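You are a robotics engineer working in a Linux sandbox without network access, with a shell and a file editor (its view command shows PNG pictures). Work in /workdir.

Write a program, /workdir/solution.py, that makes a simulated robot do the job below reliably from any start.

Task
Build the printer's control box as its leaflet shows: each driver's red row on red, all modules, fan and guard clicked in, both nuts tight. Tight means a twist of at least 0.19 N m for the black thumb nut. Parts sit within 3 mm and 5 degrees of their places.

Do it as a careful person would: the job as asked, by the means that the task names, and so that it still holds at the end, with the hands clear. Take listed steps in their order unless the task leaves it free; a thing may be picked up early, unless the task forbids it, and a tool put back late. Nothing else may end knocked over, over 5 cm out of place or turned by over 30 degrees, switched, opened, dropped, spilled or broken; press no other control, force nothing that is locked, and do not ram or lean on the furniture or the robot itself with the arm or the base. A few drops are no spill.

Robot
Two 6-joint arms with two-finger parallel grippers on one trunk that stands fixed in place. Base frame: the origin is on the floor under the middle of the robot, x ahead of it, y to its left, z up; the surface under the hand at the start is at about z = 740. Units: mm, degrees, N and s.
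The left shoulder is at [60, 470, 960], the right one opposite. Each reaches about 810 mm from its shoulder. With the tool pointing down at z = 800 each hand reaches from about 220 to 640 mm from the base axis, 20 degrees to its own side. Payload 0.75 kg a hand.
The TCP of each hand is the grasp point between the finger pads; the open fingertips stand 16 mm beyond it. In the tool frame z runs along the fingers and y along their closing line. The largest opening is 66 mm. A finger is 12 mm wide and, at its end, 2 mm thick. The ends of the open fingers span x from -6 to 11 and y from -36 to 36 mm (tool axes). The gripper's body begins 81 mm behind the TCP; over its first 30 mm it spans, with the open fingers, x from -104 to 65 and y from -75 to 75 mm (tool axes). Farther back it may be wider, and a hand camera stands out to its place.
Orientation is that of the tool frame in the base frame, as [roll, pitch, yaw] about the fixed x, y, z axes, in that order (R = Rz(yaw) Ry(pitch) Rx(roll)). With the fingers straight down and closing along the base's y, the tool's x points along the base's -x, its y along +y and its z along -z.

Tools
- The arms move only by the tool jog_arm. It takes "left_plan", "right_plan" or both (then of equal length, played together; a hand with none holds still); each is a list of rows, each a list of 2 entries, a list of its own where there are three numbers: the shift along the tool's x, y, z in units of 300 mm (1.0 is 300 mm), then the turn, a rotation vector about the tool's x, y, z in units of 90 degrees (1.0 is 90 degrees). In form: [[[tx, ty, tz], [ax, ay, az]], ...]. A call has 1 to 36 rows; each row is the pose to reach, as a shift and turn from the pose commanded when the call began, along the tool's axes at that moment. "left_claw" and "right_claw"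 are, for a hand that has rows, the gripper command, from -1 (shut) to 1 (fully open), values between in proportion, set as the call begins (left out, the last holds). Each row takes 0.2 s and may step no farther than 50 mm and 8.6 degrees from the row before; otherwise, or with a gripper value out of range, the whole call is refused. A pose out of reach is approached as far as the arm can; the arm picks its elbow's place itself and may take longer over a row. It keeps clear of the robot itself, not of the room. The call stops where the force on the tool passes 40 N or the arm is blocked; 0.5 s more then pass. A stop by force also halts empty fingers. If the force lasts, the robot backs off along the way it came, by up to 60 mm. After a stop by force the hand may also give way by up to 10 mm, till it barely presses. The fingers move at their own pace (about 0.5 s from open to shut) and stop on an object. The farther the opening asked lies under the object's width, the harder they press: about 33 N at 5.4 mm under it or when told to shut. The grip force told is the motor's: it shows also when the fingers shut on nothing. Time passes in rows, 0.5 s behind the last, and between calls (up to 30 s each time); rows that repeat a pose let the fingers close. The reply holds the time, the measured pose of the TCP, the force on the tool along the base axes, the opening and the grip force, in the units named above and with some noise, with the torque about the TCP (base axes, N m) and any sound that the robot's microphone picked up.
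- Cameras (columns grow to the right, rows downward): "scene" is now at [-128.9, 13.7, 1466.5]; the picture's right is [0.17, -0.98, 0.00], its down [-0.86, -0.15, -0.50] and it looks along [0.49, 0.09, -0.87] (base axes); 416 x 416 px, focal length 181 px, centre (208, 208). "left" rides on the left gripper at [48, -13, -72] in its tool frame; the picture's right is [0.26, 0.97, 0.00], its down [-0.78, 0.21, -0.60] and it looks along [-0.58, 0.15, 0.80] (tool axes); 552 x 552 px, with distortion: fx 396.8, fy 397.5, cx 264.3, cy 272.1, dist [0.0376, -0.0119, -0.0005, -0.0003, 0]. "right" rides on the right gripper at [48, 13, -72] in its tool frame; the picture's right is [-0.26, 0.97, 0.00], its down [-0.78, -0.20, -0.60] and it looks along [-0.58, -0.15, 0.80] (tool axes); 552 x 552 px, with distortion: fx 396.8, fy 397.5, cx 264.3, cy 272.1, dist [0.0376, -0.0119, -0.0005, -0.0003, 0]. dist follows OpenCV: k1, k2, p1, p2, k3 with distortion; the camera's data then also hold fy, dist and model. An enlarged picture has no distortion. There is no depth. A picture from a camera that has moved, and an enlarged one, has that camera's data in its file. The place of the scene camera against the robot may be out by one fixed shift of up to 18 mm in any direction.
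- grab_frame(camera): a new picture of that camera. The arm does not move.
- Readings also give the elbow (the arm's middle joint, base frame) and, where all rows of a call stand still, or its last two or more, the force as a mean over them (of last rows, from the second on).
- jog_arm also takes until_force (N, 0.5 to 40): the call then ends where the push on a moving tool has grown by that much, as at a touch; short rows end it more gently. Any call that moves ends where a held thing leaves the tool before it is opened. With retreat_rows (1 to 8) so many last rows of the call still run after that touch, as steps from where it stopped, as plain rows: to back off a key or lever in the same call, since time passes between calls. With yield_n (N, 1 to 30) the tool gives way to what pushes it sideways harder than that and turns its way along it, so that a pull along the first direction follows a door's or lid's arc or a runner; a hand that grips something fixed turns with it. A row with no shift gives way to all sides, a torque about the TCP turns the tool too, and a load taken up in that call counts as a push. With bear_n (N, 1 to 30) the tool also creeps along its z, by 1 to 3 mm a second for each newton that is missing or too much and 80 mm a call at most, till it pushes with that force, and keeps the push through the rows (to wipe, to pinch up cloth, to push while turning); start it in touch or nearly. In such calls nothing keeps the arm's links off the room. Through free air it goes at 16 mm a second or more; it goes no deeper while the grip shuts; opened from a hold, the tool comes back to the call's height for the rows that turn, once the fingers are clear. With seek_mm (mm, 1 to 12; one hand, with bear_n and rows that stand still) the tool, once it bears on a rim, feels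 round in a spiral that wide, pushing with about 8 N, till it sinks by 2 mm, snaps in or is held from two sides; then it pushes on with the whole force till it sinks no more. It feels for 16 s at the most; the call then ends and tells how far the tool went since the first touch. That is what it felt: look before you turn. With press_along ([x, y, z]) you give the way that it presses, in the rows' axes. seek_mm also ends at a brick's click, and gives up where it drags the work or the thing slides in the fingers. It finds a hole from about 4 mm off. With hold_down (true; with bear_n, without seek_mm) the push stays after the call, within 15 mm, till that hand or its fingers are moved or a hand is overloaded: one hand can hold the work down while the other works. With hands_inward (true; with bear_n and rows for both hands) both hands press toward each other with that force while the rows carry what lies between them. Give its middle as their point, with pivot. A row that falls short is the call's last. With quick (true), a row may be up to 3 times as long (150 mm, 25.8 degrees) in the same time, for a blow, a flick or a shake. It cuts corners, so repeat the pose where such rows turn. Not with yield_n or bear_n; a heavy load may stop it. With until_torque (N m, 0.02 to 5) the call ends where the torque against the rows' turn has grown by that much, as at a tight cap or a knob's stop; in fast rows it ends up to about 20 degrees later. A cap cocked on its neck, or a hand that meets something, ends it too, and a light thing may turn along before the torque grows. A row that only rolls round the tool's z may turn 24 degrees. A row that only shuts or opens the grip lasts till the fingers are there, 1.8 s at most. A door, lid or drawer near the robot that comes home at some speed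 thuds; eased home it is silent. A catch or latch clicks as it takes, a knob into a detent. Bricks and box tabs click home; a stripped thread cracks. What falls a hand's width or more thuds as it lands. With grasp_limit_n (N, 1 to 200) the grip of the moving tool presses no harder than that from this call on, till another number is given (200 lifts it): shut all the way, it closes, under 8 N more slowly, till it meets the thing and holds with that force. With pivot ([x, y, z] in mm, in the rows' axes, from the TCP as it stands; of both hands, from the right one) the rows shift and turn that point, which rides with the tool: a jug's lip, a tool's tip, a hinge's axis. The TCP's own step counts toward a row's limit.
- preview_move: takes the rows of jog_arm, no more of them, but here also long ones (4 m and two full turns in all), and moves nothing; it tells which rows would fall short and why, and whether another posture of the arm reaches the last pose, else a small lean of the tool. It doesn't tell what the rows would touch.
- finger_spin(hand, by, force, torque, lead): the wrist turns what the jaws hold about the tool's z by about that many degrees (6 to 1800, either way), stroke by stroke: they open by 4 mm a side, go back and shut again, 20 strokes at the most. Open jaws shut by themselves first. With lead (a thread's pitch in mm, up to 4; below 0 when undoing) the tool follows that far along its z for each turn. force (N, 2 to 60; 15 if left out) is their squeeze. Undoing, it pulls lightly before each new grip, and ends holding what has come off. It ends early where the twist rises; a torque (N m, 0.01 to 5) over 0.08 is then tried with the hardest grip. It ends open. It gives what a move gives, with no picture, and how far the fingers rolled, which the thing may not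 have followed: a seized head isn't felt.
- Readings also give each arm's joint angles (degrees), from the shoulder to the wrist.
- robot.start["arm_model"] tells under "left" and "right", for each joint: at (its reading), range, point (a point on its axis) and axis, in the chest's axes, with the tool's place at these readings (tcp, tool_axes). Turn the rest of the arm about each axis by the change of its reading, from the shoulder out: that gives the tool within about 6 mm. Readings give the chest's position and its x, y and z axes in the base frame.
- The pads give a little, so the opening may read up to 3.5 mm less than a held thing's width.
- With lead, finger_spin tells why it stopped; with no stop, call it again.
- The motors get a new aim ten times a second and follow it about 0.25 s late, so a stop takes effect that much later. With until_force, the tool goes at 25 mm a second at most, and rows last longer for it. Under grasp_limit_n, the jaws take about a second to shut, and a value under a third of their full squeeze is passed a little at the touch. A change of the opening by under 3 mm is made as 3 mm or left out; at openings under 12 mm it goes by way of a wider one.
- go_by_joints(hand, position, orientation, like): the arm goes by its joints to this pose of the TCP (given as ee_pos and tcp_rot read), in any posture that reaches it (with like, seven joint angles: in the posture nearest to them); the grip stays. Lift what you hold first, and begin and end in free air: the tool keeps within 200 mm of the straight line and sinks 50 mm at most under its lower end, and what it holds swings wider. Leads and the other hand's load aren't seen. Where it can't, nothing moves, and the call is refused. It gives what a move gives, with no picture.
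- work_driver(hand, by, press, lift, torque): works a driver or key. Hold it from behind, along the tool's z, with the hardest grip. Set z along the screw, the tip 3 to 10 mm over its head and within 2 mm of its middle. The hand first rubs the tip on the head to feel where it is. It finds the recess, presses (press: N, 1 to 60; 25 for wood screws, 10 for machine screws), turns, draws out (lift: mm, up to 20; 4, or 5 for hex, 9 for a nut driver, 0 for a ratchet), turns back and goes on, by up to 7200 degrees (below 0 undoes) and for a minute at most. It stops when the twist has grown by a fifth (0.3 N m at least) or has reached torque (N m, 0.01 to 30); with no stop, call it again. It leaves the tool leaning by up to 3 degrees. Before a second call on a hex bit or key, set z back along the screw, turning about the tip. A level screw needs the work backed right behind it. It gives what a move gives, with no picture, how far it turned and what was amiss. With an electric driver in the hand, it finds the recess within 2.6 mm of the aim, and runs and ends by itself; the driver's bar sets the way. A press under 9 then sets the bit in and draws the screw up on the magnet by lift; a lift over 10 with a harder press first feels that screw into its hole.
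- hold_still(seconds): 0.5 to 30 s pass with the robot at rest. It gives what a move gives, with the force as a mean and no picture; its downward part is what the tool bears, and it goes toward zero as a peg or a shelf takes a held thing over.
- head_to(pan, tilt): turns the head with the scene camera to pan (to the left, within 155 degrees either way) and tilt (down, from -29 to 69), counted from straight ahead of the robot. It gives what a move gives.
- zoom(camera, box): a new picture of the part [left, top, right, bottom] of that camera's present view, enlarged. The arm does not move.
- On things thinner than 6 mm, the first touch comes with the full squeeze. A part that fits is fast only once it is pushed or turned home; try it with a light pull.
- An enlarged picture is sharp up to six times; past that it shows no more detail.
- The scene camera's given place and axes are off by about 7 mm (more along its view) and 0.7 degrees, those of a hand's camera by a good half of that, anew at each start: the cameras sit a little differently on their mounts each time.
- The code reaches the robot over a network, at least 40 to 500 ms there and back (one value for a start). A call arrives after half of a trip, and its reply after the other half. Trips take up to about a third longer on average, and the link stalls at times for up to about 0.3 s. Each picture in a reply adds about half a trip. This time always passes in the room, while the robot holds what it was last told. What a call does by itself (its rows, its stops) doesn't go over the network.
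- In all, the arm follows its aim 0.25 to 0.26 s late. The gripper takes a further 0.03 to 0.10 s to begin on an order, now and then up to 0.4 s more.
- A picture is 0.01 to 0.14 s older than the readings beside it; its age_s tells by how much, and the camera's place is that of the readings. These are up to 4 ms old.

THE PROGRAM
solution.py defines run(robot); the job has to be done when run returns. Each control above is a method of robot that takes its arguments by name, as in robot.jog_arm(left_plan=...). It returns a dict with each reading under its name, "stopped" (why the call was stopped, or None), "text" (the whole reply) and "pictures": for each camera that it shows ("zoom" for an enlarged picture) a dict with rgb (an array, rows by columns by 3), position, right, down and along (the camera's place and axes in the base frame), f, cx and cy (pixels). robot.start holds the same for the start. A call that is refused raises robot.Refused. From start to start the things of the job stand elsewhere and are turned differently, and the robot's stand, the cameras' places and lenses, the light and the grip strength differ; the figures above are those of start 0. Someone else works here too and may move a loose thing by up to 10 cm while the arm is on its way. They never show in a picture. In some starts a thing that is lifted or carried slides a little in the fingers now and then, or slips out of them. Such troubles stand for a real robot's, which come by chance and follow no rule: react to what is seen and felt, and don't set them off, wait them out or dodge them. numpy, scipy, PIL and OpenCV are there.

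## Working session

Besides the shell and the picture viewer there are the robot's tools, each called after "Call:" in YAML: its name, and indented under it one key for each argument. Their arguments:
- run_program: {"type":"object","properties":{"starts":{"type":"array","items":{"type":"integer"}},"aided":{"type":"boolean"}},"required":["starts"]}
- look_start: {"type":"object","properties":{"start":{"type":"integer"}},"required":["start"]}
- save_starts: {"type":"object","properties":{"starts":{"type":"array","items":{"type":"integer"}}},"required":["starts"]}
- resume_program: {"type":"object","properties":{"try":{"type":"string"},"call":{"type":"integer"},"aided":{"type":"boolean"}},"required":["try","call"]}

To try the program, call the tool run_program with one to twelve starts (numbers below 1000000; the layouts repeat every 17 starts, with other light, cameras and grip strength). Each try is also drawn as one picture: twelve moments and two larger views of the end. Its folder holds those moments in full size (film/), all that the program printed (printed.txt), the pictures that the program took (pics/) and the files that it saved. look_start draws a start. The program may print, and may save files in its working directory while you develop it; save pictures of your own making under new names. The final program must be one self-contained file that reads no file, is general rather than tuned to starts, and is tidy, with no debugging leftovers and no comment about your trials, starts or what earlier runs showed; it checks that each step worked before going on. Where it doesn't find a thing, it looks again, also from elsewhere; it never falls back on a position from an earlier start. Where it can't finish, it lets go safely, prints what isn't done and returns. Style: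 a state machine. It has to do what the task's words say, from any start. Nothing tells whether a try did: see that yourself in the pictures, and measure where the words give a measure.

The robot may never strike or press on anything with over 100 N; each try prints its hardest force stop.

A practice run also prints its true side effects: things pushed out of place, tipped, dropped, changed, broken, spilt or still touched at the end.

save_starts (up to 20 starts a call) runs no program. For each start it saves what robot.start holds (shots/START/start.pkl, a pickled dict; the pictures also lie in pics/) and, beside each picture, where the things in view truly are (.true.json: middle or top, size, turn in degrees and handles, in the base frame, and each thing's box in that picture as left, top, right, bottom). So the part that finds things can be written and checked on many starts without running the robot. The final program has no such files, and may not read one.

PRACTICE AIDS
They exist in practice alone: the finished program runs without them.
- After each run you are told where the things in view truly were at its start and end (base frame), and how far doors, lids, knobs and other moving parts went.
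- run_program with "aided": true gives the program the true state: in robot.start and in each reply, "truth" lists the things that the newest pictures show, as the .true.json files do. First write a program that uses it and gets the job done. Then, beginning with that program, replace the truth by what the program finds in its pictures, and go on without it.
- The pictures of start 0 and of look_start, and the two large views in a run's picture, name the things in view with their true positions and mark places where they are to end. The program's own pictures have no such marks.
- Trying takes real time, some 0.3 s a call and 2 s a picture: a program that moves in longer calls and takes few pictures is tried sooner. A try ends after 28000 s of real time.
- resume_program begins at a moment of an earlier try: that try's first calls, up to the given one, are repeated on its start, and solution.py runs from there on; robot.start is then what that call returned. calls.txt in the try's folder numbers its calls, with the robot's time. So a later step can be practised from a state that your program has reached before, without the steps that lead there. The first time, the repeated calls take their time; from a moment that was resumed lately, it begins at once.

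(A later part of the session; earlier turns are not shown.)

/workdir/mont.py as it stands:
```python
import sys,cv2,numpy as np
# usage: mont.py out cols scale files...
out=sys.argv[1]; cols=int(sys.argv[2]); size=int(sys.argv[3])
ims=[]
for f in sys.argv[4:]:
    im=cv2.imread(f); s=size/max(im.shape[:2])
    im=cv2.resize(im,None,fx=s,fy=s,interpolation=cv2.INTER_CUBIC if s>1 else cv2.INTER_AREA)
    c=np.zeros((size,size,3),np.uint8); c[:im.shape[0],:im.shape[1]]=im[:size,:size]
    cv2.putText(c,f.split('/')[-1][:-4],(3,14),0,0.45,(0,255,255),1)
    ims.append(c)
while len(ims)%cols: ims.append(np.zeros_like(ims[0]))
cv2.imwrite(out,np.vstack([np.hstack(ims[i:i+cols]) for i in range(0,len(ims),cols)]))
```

View /workdir/pics/m.png

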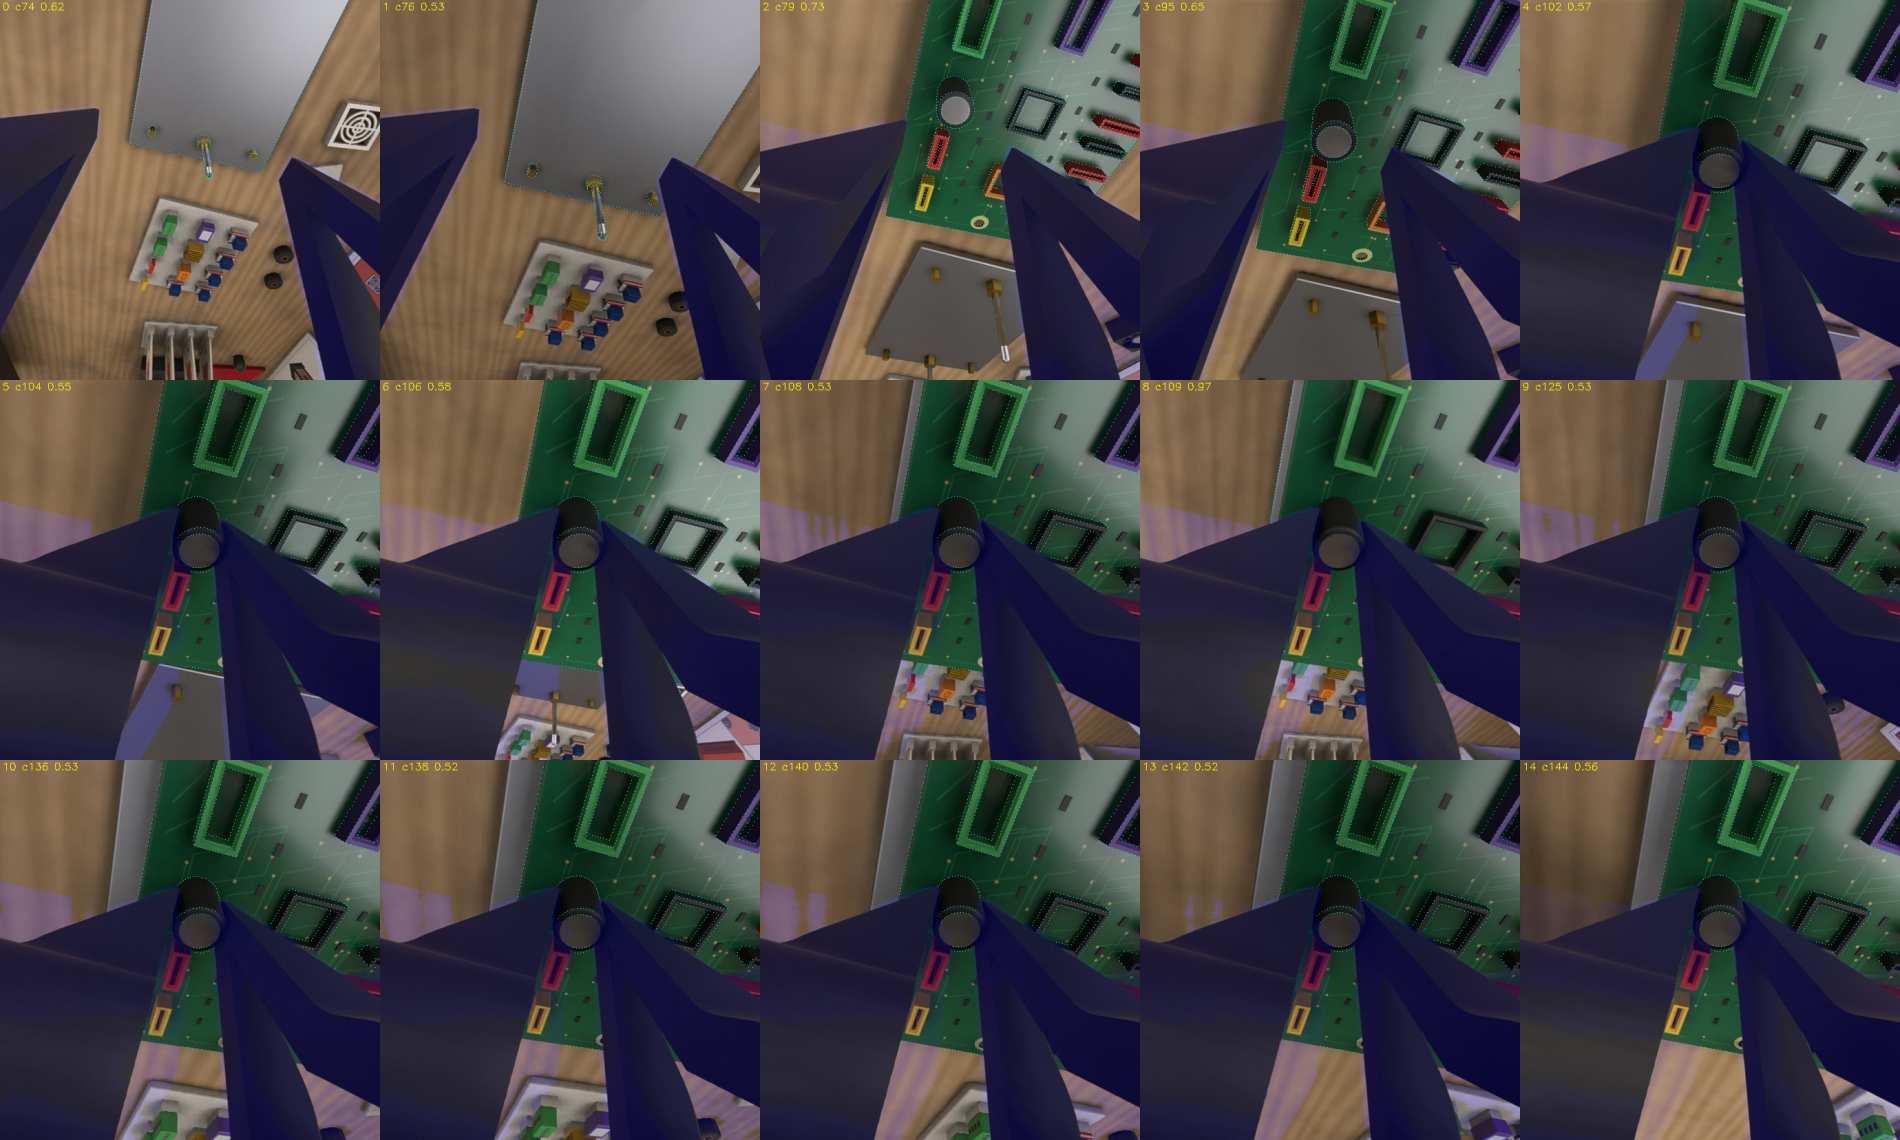

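```bash
cd /workdir && ls runs/014_start4/film; tail -8 runs/014_start4/calls.txt; python mont.py pics/m.png 2 700 runs/014_start4/v015.jpg $(ls runs/014_start4/film/* | tail -3)
```

```text
00_0s.png
01_23s.png
02_39s.png
03_56s.png
04_74s.png
05_87s.png
06_106s.png
07_123s.png
08_148s.png
09_177s.png
10_198s.png
11_223s.png
142 210.8 s zoom
143 213.2 s jog_arm
144 213.3 s zoom
145 214.8 s jog_arm
146 217.0 s jog_arm
147 217.1 s zoom
148 218.1 s jog_arm
149 222.6 s jog_arm
```

View /workdir/pics/m.png

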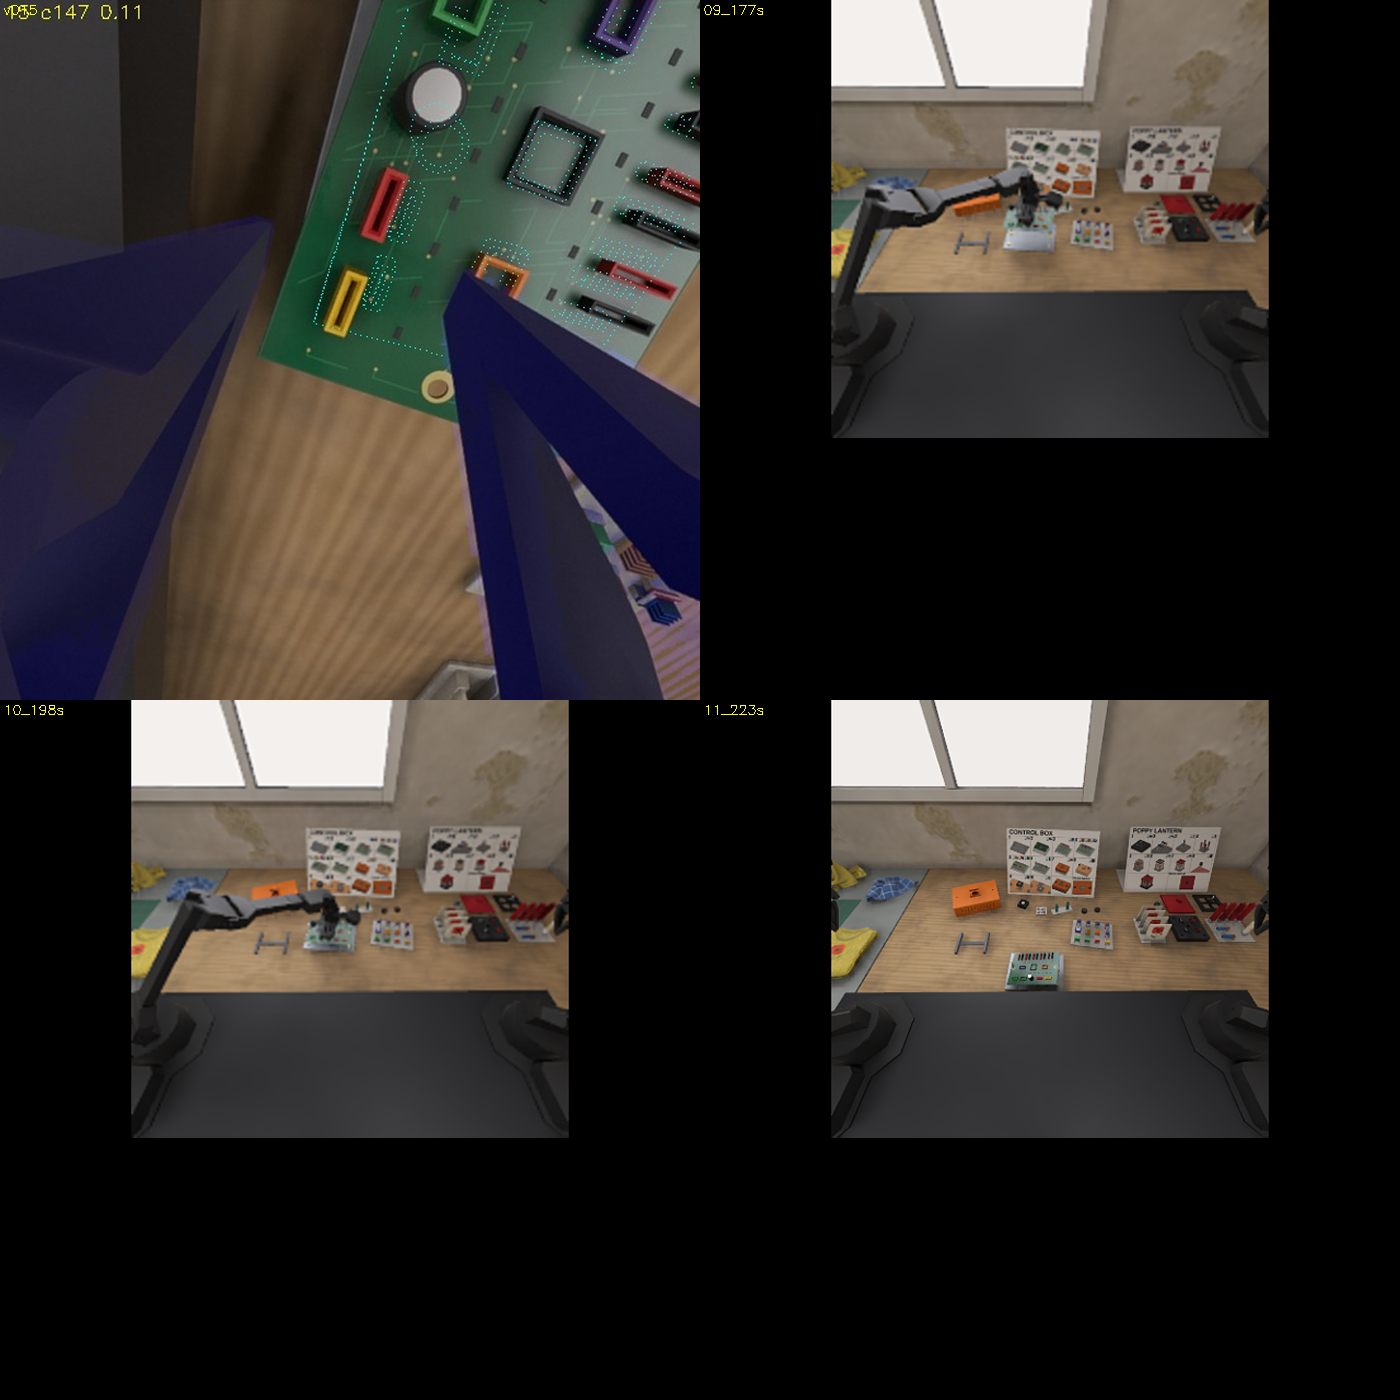

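```bash
cd /workdir && ls && wc -l src/*.py *.py && cat src/a_geom.py src/b_shape.py src/c_models.py
```

```text
dev.py
fit0.pkl
found.pkl
hooks.py
k1.py
k2.py
k3.py
k4.py
k5.py
k6.py
k7.py
lib0.py
m1.py
m2.py
m3.py
m4.py
m5.py
meas.py
mont.py
ortho.py
par.json
pics
pk.py
plot.py
pmodels.py
runs
s1.py
s2.py
shots
solution.py
src
start0
tab.py
vs.py
x1.py
x2.py
x3.py
x4.py
x5.py
x5_base.py
x6.py
x7.py
    86 src/a_geom.py
   107 src/b_shape.py
   138 src/c_models.py
   268 src/d_vision.py
    63 src/e_fingers.py
   228 src/f_arm.py
    66 src/g_survey.py
    12 dev.py
    56 hooks.py
    21 k1.py
    13 k2.py
    37 k3.py
     7 k4.py
    19 k5.py
    18 k6.py
     8 k7.py
    16 lib0.py
    28 m1.py
    34 m2.py
    41 m3.py
     9 m4.py
    64 m5.py
    12 meas.py
    12 mont.py
    20 ortho.py
    16 pk.py
    19 plot.py
    69 pmodels.py
    15 s1.py
    21 s2.py
  1120 solution.py
    13 tab.py
     8 vs.py
    33 x1.py
    23 x2.py
    35 x3.py
    22 x4.py
    73 x5.py
    71 x5_base.py
    12 x6.py
    25 x7.py
  2958 total
"""Builds the printer's control box, step by step as its leaflet shows.

Every part has a small 3-D model.  The head camera finds the parts roughly, the
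hand cameras fit the models' edges to measure them against the fingers, and the
arms close the remaining gap by looking and moving in turn.  Lengths are in mm
and angles in degrees.  A pose is a 4 x 4 matrix.  A part's own x runs to the
right and its y away from the builder, as in the leaflet.
"""
import copy

import cv2
import numpy as np
from scipy.optimize import least_squares
from scipy.spatial.transform import Rotation

TABLE = 740.0
UP = np.array([0.0, 0.0, 1.0])


# ---------------------------------------------------------------- geometry

def pose(position=(0, 0, 0), turn=None):
    T = np.eye(4)
    T[:3, 3] = position
    if turn is not None:
        T[:3, :3] = turn
    return T


def shift(x=0.0, y=0.0, z=0.0):
    return pose((x, y, z))


def rot(vector):
    return Rotation.from_rotvec(np.asarray(vector, float), degrees=True).as_matrix()


def rotvec(R):
    return Rotation.from_matrix(R[:3, :3]).as_rotvec(degrees=True)


def spin(angle):
    return pose(turn=rot((0, 0, angle)))


def flat(x, y, z, yaw):
    return pose((x, y, z), rot((0, 0, yaw)))


def inv(T):
    return pose(-T[:3, :3].T @ T[:3, 3], T[:3, :3].T)


def apply(T, points):
    return np.asarray(points, float) @ T[:3, :3].T + T[:3, 3]


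def yaw_of(T):
    return np.degrees(np.arctan2(T[1, 0] - T[0, 1], T[0, 0] + T[1, 1]))


def tilt_of(T):
    return np.degrees(np.arccos(np.clip(T[2, 2], -1, 1)))


def wrap(angle, period=360.0):
    return (angle + period / 2) % period - period / 2


def unit(v):
    v = np.asarray(v, float)
    return v / np.maximum(np.linalg.norm(v, axis=-1, keepdims=True), 1e-9)


def norm(v):
    return float(np.linalg.norm(v))


def nudged(T, step):
    """T shifted by step[:3] and turned about its origin by step[3:], in the outer axes."""
    return pose(T[:3, 3] + step[:3], rot(step[3:]) @ T[:3, :3])


def between(A, B):
    """The step for which nudged(A, step) is B."""
    return np.r_[B[:3, 3] - A[:3, 3], rotvec(B[:3, :3] @ A[:3, :3].T)]


# ---------------------------------------------------------------- solids

class Shape:
    """A rigid thing made of coloured boxes and upright cylinders."""

    def __init__(self):
        self.solids = []

    def box(self, x, y, width, depth, bottom, top, colour, edges=True):
        self.solids.append((x, y, (bottom + top) / 2, width / 2, depth / 2, (top - bottom) / 2, 0, edges, *colour))
        return self

    def disc(self, x, y, diameter, bottom, top, colour, edges=True):
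        self.solids.append((x, y, (bottom + top) / 2, diameter / 2, diameter / 2, (top - bottom) / 2, 1, edges, *colour))
        return self

    def frame(self, x, y, width, depth, wall, bottom, top, colour):
        for side in (-1, 1):
            self.box(x + side * (width - wall) / 2, y, wall, depth, bottom, top, colour)
            self.box(x, y + side * (depth - wall) / 2, width - 2 * wall, wall, bottom, top, colour)
        return self

    def add(self, other, offset=(0, 0, 0)):
        self.solids += [(*np.add(s[:3], offset), *s[3:]) for s in other.solids]
        return self

    def corners(self):
        """The eight corners of the box round each solid."""
        S = np.array(self.solids)
        return S[:, None, :3] + S[:, None, 3:6] * (2 * np.indices((2, 2, 2)).reshape(3, -1).T - 1)

    def cast(self, origin, rays):
        """Nearest hit of each ray: its distance in ray lengths, and the colour seen there."""
        S = np.array(self.solids)
        depth = np.full(len(rays), np.inf)
        colour = np.zeros((len(rays), 3))
        rays = np.where(np.abs(rays) < 1e-9, 1e-9, rays)
        length = np.linalg.norm(rays, axis=1)
        to_middle = S[:, :3] - origin
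        reach = np.sqrt(np.maximum((to_middle ** 2).sum(1) - (S[:, 3:6] ** 2).sum(1), 0))
        inside = reach == 0
        along = to_middle.astype('f4') @ (rays / length[:, None]).T.astype('f4')
        k, n = np.nonzero((along > reach[:, None] - 0.01) | inside[:, None])
        o, d, half = -to_middle[k], rays[n], S[k, 3:6]
        near = (-np.sign(d) * half - o) / d
        far = (np.sign(d) * half - o) / d
        round_ = np.nonzero(S[k, 6])[0]
        if len(round_):
            a = (d[round_, :2] ** 2).sum(1)
            b = (d[round_, :2] * o[round_, :2]).sum(1)
            root = b * b - a * ((o[round_, :2] ** 2).sum(1) - half[round_, 0] ** 2)
            gap = np.where(root > 0, np.sqrt(np.abs(root)), -1e9)
            near[round_, 0] = near[round_, 1] = (-b - gap) / a
            far[round_, 0] = far[round_, 1] = (-b + gap) / a
        enter = np.maximum(np.maximum(near[:, 0], near[:, 1]), near[:, 2])
        leave = np.minimum(np.minimum(far[:, 0], far[:, 1]), far[:, 2])
        hit = np.nonzero((enter < leave) & (enter > 0))[0]
        hit = hit[np.argsort(-enter[hit], kind='stable')]
        shade = np.where(near[hit, 2] >= enter[hit], 1.0, np.where(near[hit, 0] >= enter[hit], 0.62, 0.58))
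        depth[n[hit]] = enter[hit]
        colour[n[hit]] = S[k[hit], 8:] * shade[:, None]
        return depth, colour

    def edge_points(self, origin, spacing):
        """Points on the edges that face origin, with their directions; spacing is an angle in radians."""
        S = np.array(self.solids)
        S = S[S[:, 7] > 0]
        starts, ends = [], []
        B = S[S[:, 6] == 0]
        for axis in range(3):
            i, j = (axis + 1) % 3, (axis + 2) % 3
            for si in (-1, 1):
                for sj in (-1, 1):
                    corner = np.zeros(3)
                    corner[[axis, i, j]] = -1, si, sj
                    a = B[:, :3] + B[:, 3:6] * corner
                    facing = (si * (origin[i] - a[:, i]) > 0) | (sj * (origin[j] - a[:, j]) > 0)
                    if i == 2 or j == 2:
                        facing &= (B[:, 5] > 0.05) | (corner[2] > 0)
                    corner[axis] = 1
                    starts.append(a[facing])
                    ends.append((B[:, :3] + B[:, 3:6] * corner)[facing])
        points, ways = [], []
        for x, y, z, radius, _, height in S[S[:, 6] == 1, :6]:
            toward = origin[:2] - (x, y)
            count = int(np.clip(6.3 * radius / (spacing * norm(origin - (x, y, z))), 8, 120))
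            angle = np.arange(count) * 2 * np.pi / count
            ring = np.c_[np.cos(angle), np.sin(angle), np.zeros(count)]
            for level in (z + height, z - height)[:1 + (height > 0.05)]:
                points.append((x, y, level) + radius * ring)
                ways.append(np.cross(UP, ring))
            if norm(toward) > 1.05 * radius:
                for side in (-1, 1):
                    a = np.arctan2(toward[1], toward[0]) + side * np.arccos(radius / norm(toward))
                    rim = np.array([[x + radius * np.cos(a), y + radius * np.sin(a), z]])
                    starts.append(rim - height * UP)
                    ends.append(rim + height * UP)
        a, b = np.vstack(starts), np.vstack(ends)
        seen = np.linalg.norm(unit(a - origin) - unit(b - origin), axis=1)
        count = np.minimum((seen / spacing + 0.35).astype(int), 150)
        index = np.repeat(np.arange(len(a)), count)
        share = (np.arange(len(index)) - np.repeat(np.cumsum(count) - count, count) + 0.5) / count[index]
        points.append(a[index] + (b - a)[index] * share[:, None])
        ways.append(unit(b - a)[index])
        return np.vstack(points), np.vstack(ways)


# ---------------------------------------------------------------- the parts

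WOOD, GREY, WHITE, STEEL = (160, 125, 88), (165, 160, 152), (220, 216, 208), (175, 178, 188)
RED, GREEN, BLUE, YELLOW = (200, 40, 42), (65, 160, 75), (35, 75, 165), (220, 170, 25)
ORANGE, PURPLE, TEAL, GOLD = (222, 115, 42), (105, 62, 160), (45, 125, 120), (205, 145, 35)
BLACK, HOLE, BRASS, LACQUER = (45, 45, 48), (30, 25, 20), (215, 175, 70), (65, 125, 90)

STUD_X, STUD_TOP = 80.0, 70.0
PLATE_TOP, BOARD_TOP, BOARD_THICKNESS = 4.0, 16.0, 1.6
HOOD_ROOF, COLLAR_TOP = 56.0, 64.0
HOLDER_TOP, STRIP_TOP = 8.0, 6.0
SLEEVE_LENGTH, NUT_HEIGHT, FAN_HEIGHT, GUARD_HEIGHT = 40.0, 14.0, 20.0, 9.6


def plate_shape():
    shape = Shape().box(0, 0, 204, 148, 0, PLATE_TOP, STEEL)
    for x in (-STUD_X, STUD_X):
        for y, width in ((-53.1, 7.2), (0, 12.5), (53.1, 7.2)):
            shape.disc(x, y, width, PLATE_TOP, BOARD_TOP - BOARD_THICKNESS, BRASS)
        shape.disc(x, 0, 5.6, BOARD_TOP - BOARD_THICKNESS, STUD_TOP - 1, (100, 98, 95))
        shape.disc(x, 0, 4.1, STUD_TOP - 1, STUD_TOP, WHITE)
    return shape


def hood_shape():
    shape = Shape().box(0, 0, 200, 144, 0, HOOD_ROOF, ORANGE).frame(0, 0, 45.4, 45.4, 2.3, HOOD_ROOF, COLLAR_TOP, ORANGE)
    for x, width in ((-STUD_X, 7.3), (0, 31.7), (STUD_X, 7.3)):
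        shape.disc(x, 0, width, HOOD_ROOF, HOOD_ROOF + 0.02, HOLE)
    for k in range(-5, 6):
        shape.box(14 * k, -72, 2.7, 0.04, 17, 41, (60, 35, 15))
    return shape


def driver_shape():
    shape = Shape().box(0, 0, 17.5, 22.4, 2.47, 4.09, WHITE).box(0, 0, 11.96, 14.8, 4.09, 6.8, BLUE)
    for side, colour in ((-1, RED), (1, BLACK)):
        shape.box(6.4 * side, 0, 4.3, 22.35, 0, 2.47, colour).box(7.46 * side, 0, 2.58, 22.1, 4.09, 4.29, colour)
    for x in (-5.4, -1.8, 1.8, 5.4):
        shape.box(x, 0, 1.17, 14.8, 6.8, 15.85, BLUE)
    return shape


def sink_shape():
    shape = Shape().box(0, 0, 21.96, 21.9, 0, 3, GOLD)
    for x in np.linspace(-10.39, 10.39, 6):
        shape.box(x, 0, 1.18, 21.9, 3, 14, GOLD)
    return shape


def terminal_shape():
    shape = Shape().box(0, 0, 20.74, 12.83, 0, 14.36, GREEN)
    for x in (-7.5, -2.5, 2.5, 7.5):
        shape.disc(x, 0.2, 3.58, 14.36, 14.38, STEEL).box(x, -6.415, 3.05, 0.04, 5.1, 9.17, HOLE)
    return shape


def fuse_shape(colour):
    return Shape().box(0, 0, 18.7, 4.65, 0, 10.93, colour).box(0, 0, 19.3, 5.9, 10.93, 12.43, colour)


def guard_shape():
    top, gap = GUARD_HEIGHT, (90, 75, 60)
    shape = Shape().box(0, 0, 45, 45, 0, top, WHITE).box(0, 0, 37, 37, top, top + 0.01, gap)
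    for k, width in enumerate((34.5, 23.4, 12.3)):
        shape.disc(0, 0, width, top, top + 0.02 + 0.02 * k, WHITE).disc(0, 0, width - 4.4, top, top + 0.03 + 0.02 * k, gap)
    return shape.box(0, 0, 37, 2.2, top, top + 0.09, WHITE).box(0, 0, 2.2, 37, top, top + 0.09, WHITE)


def fan_shape():
    top = FAN_HEIGHT
    return Shape().box(0, 0, 40, 40, 0, top, (50, 50, 54)).disc(0, 0, 37.5, top, top + 0.02, (20, 20, 20)).disc(0, 0, 16, top, top + 0.04, WHITE)


def sleeve_shape():
    return Shape().disc(0, 0, 13.5, 0, SLEEVE_LENGTH, TEAL).disc(0, 0, 6.7, SLEEVE_LENGTH, SLEEVE_LENGTH + 0.02, (15, 40, 38))


def nut_shape():
    top = NUT_HEIGHT
    return Shape().disc(0, 0, 25.4, 0, top, BLACK).disc(0, 0, 9.9, top, top + 0.02, (150, 105, 40)).disc(0, 0, 6.8, top, top + 0.04, HOLE)


class Module:
    """A plug-in module.  Its origin lies where its body meets the socket's rim."""

    def __init__(self, name, shape, slot, place, socket, colour, rest):
        self.name, self.shape, self.socket, self.colour = name, shape, socket, colour
        self.in_holder = np.array([(slot % 4 - 1.5) * 40, (1 - slot // 4) * 46, rest])
        self.on_board = np.array([*place, socket[2]])


DRIVER = driver_shape()
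MODULES = [Module(f'driver {k + 1}', DRIVER, slot, (29 * (k - 2), 42.1), (4.5, 22.6, 7.8), RED, 16.6)
           for k, slot in enumerate((0, 1, 2, 3, 7))] + [
    Module('radio module', Shape().box(0, 0, 24.46, 15.47, 0, 10.7, PURPLE).box(0, 0, 15.36, 11.7, 10.7, 10.72, WHITE),
           4, (-42, 0), (23.3, 11.3, 6.85), PURPLE, 15.33),
    Module('heat sink', sink_shape(), 5, (0, 0), (21.3, 21.3, 4.85), BLACK, 12.96),
    Module('heater relay', Shape().box(0, 0, 18.62, 15.06, 0, 14.2, ORANGE), 6, (42, 0), (19.3, 15.35, 6.9), ORANGE, 15.57),
    Module('terminal block 1', terminal_shape(), 8, (-62, -41.95), (22.95, 13.3, 7.85), GREEN, 15.82),
    Module('terminal block 2', terminal_shape(), 9, (-30, -41.95), (22.95, 13.3, 7.85), GREEN, 15.82),
    Module('red fuse', fuse_shape(RED), 10, (30, -41.95), (19.9, 6.75, 8.85), RED, 16.98),
    Module('yellow fuse', fuse_shape(YELLOW), 11, (61, -41.95), (19.9, 6.75, 8.85), YELLOW, 16.98)]


def board_shape(fitted=()):
    """The main board; its origin lies in the middle of its upper face."""
    shape = Shape().box(0, 0, 180, 124, -BOARD_THICKNESS, 0, LACQUER).disc(1, -41.95, 15.9, 0, 22.1, BLACK).disc(1, -41.95, 12.1, 22.1, 22.12, WHITE)
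    for x in (-79.2, 79.2):
        shape.disc(x, 0, 12, 0, 0.02, (215, 200, 130)).disc(x, 0, 6.6, 0, 0.04, HOLE)
    for module in MODULES:
        (x, y, top), (width, depth, _) = module.on_board, module.socket
        if module.shape is DRIVER:
            shape.frame(x - 6.4, y, width, depth, 1.45, 0, top, RED).frame(x + 6.4, y, width, depth, 1.45, 0, top, BLACK)
        else:
            shape.frame(x, y, width, depth, 2.3, 0, top, module.colour)
        if module in fitted:
            shape.add(module.shape, module.on_board)
    return shape


def holder_shape(holds=MODULES):
    shape = Shape().box(0, 0, 166.7, 131.2, 0, HOLDER_TOP, GREY)
    for module in MODULES:
        x, y, top = module.in_holder
        for offset in (-6.4, 6.4) if module.shape is DRIVER else (0,):
            shape.box(x + offset, y, module.socket[0] + 0.7, module.socket[1] + 0.7, HOLDER_TOP, top, GREY)
        if module in holds:
            shape.add(module.shape, module.in_holder)
    return shape


def strip_shape(holds=(-1, 1)):
    shape = Shape().box(0, 0, 92.7, 33, 0, STRIP_TOP, GREY)
    for side in holds:
        shape.add(sleeve_shape(), (26 * side, 0, STRIP_TOP))
    return shape
```

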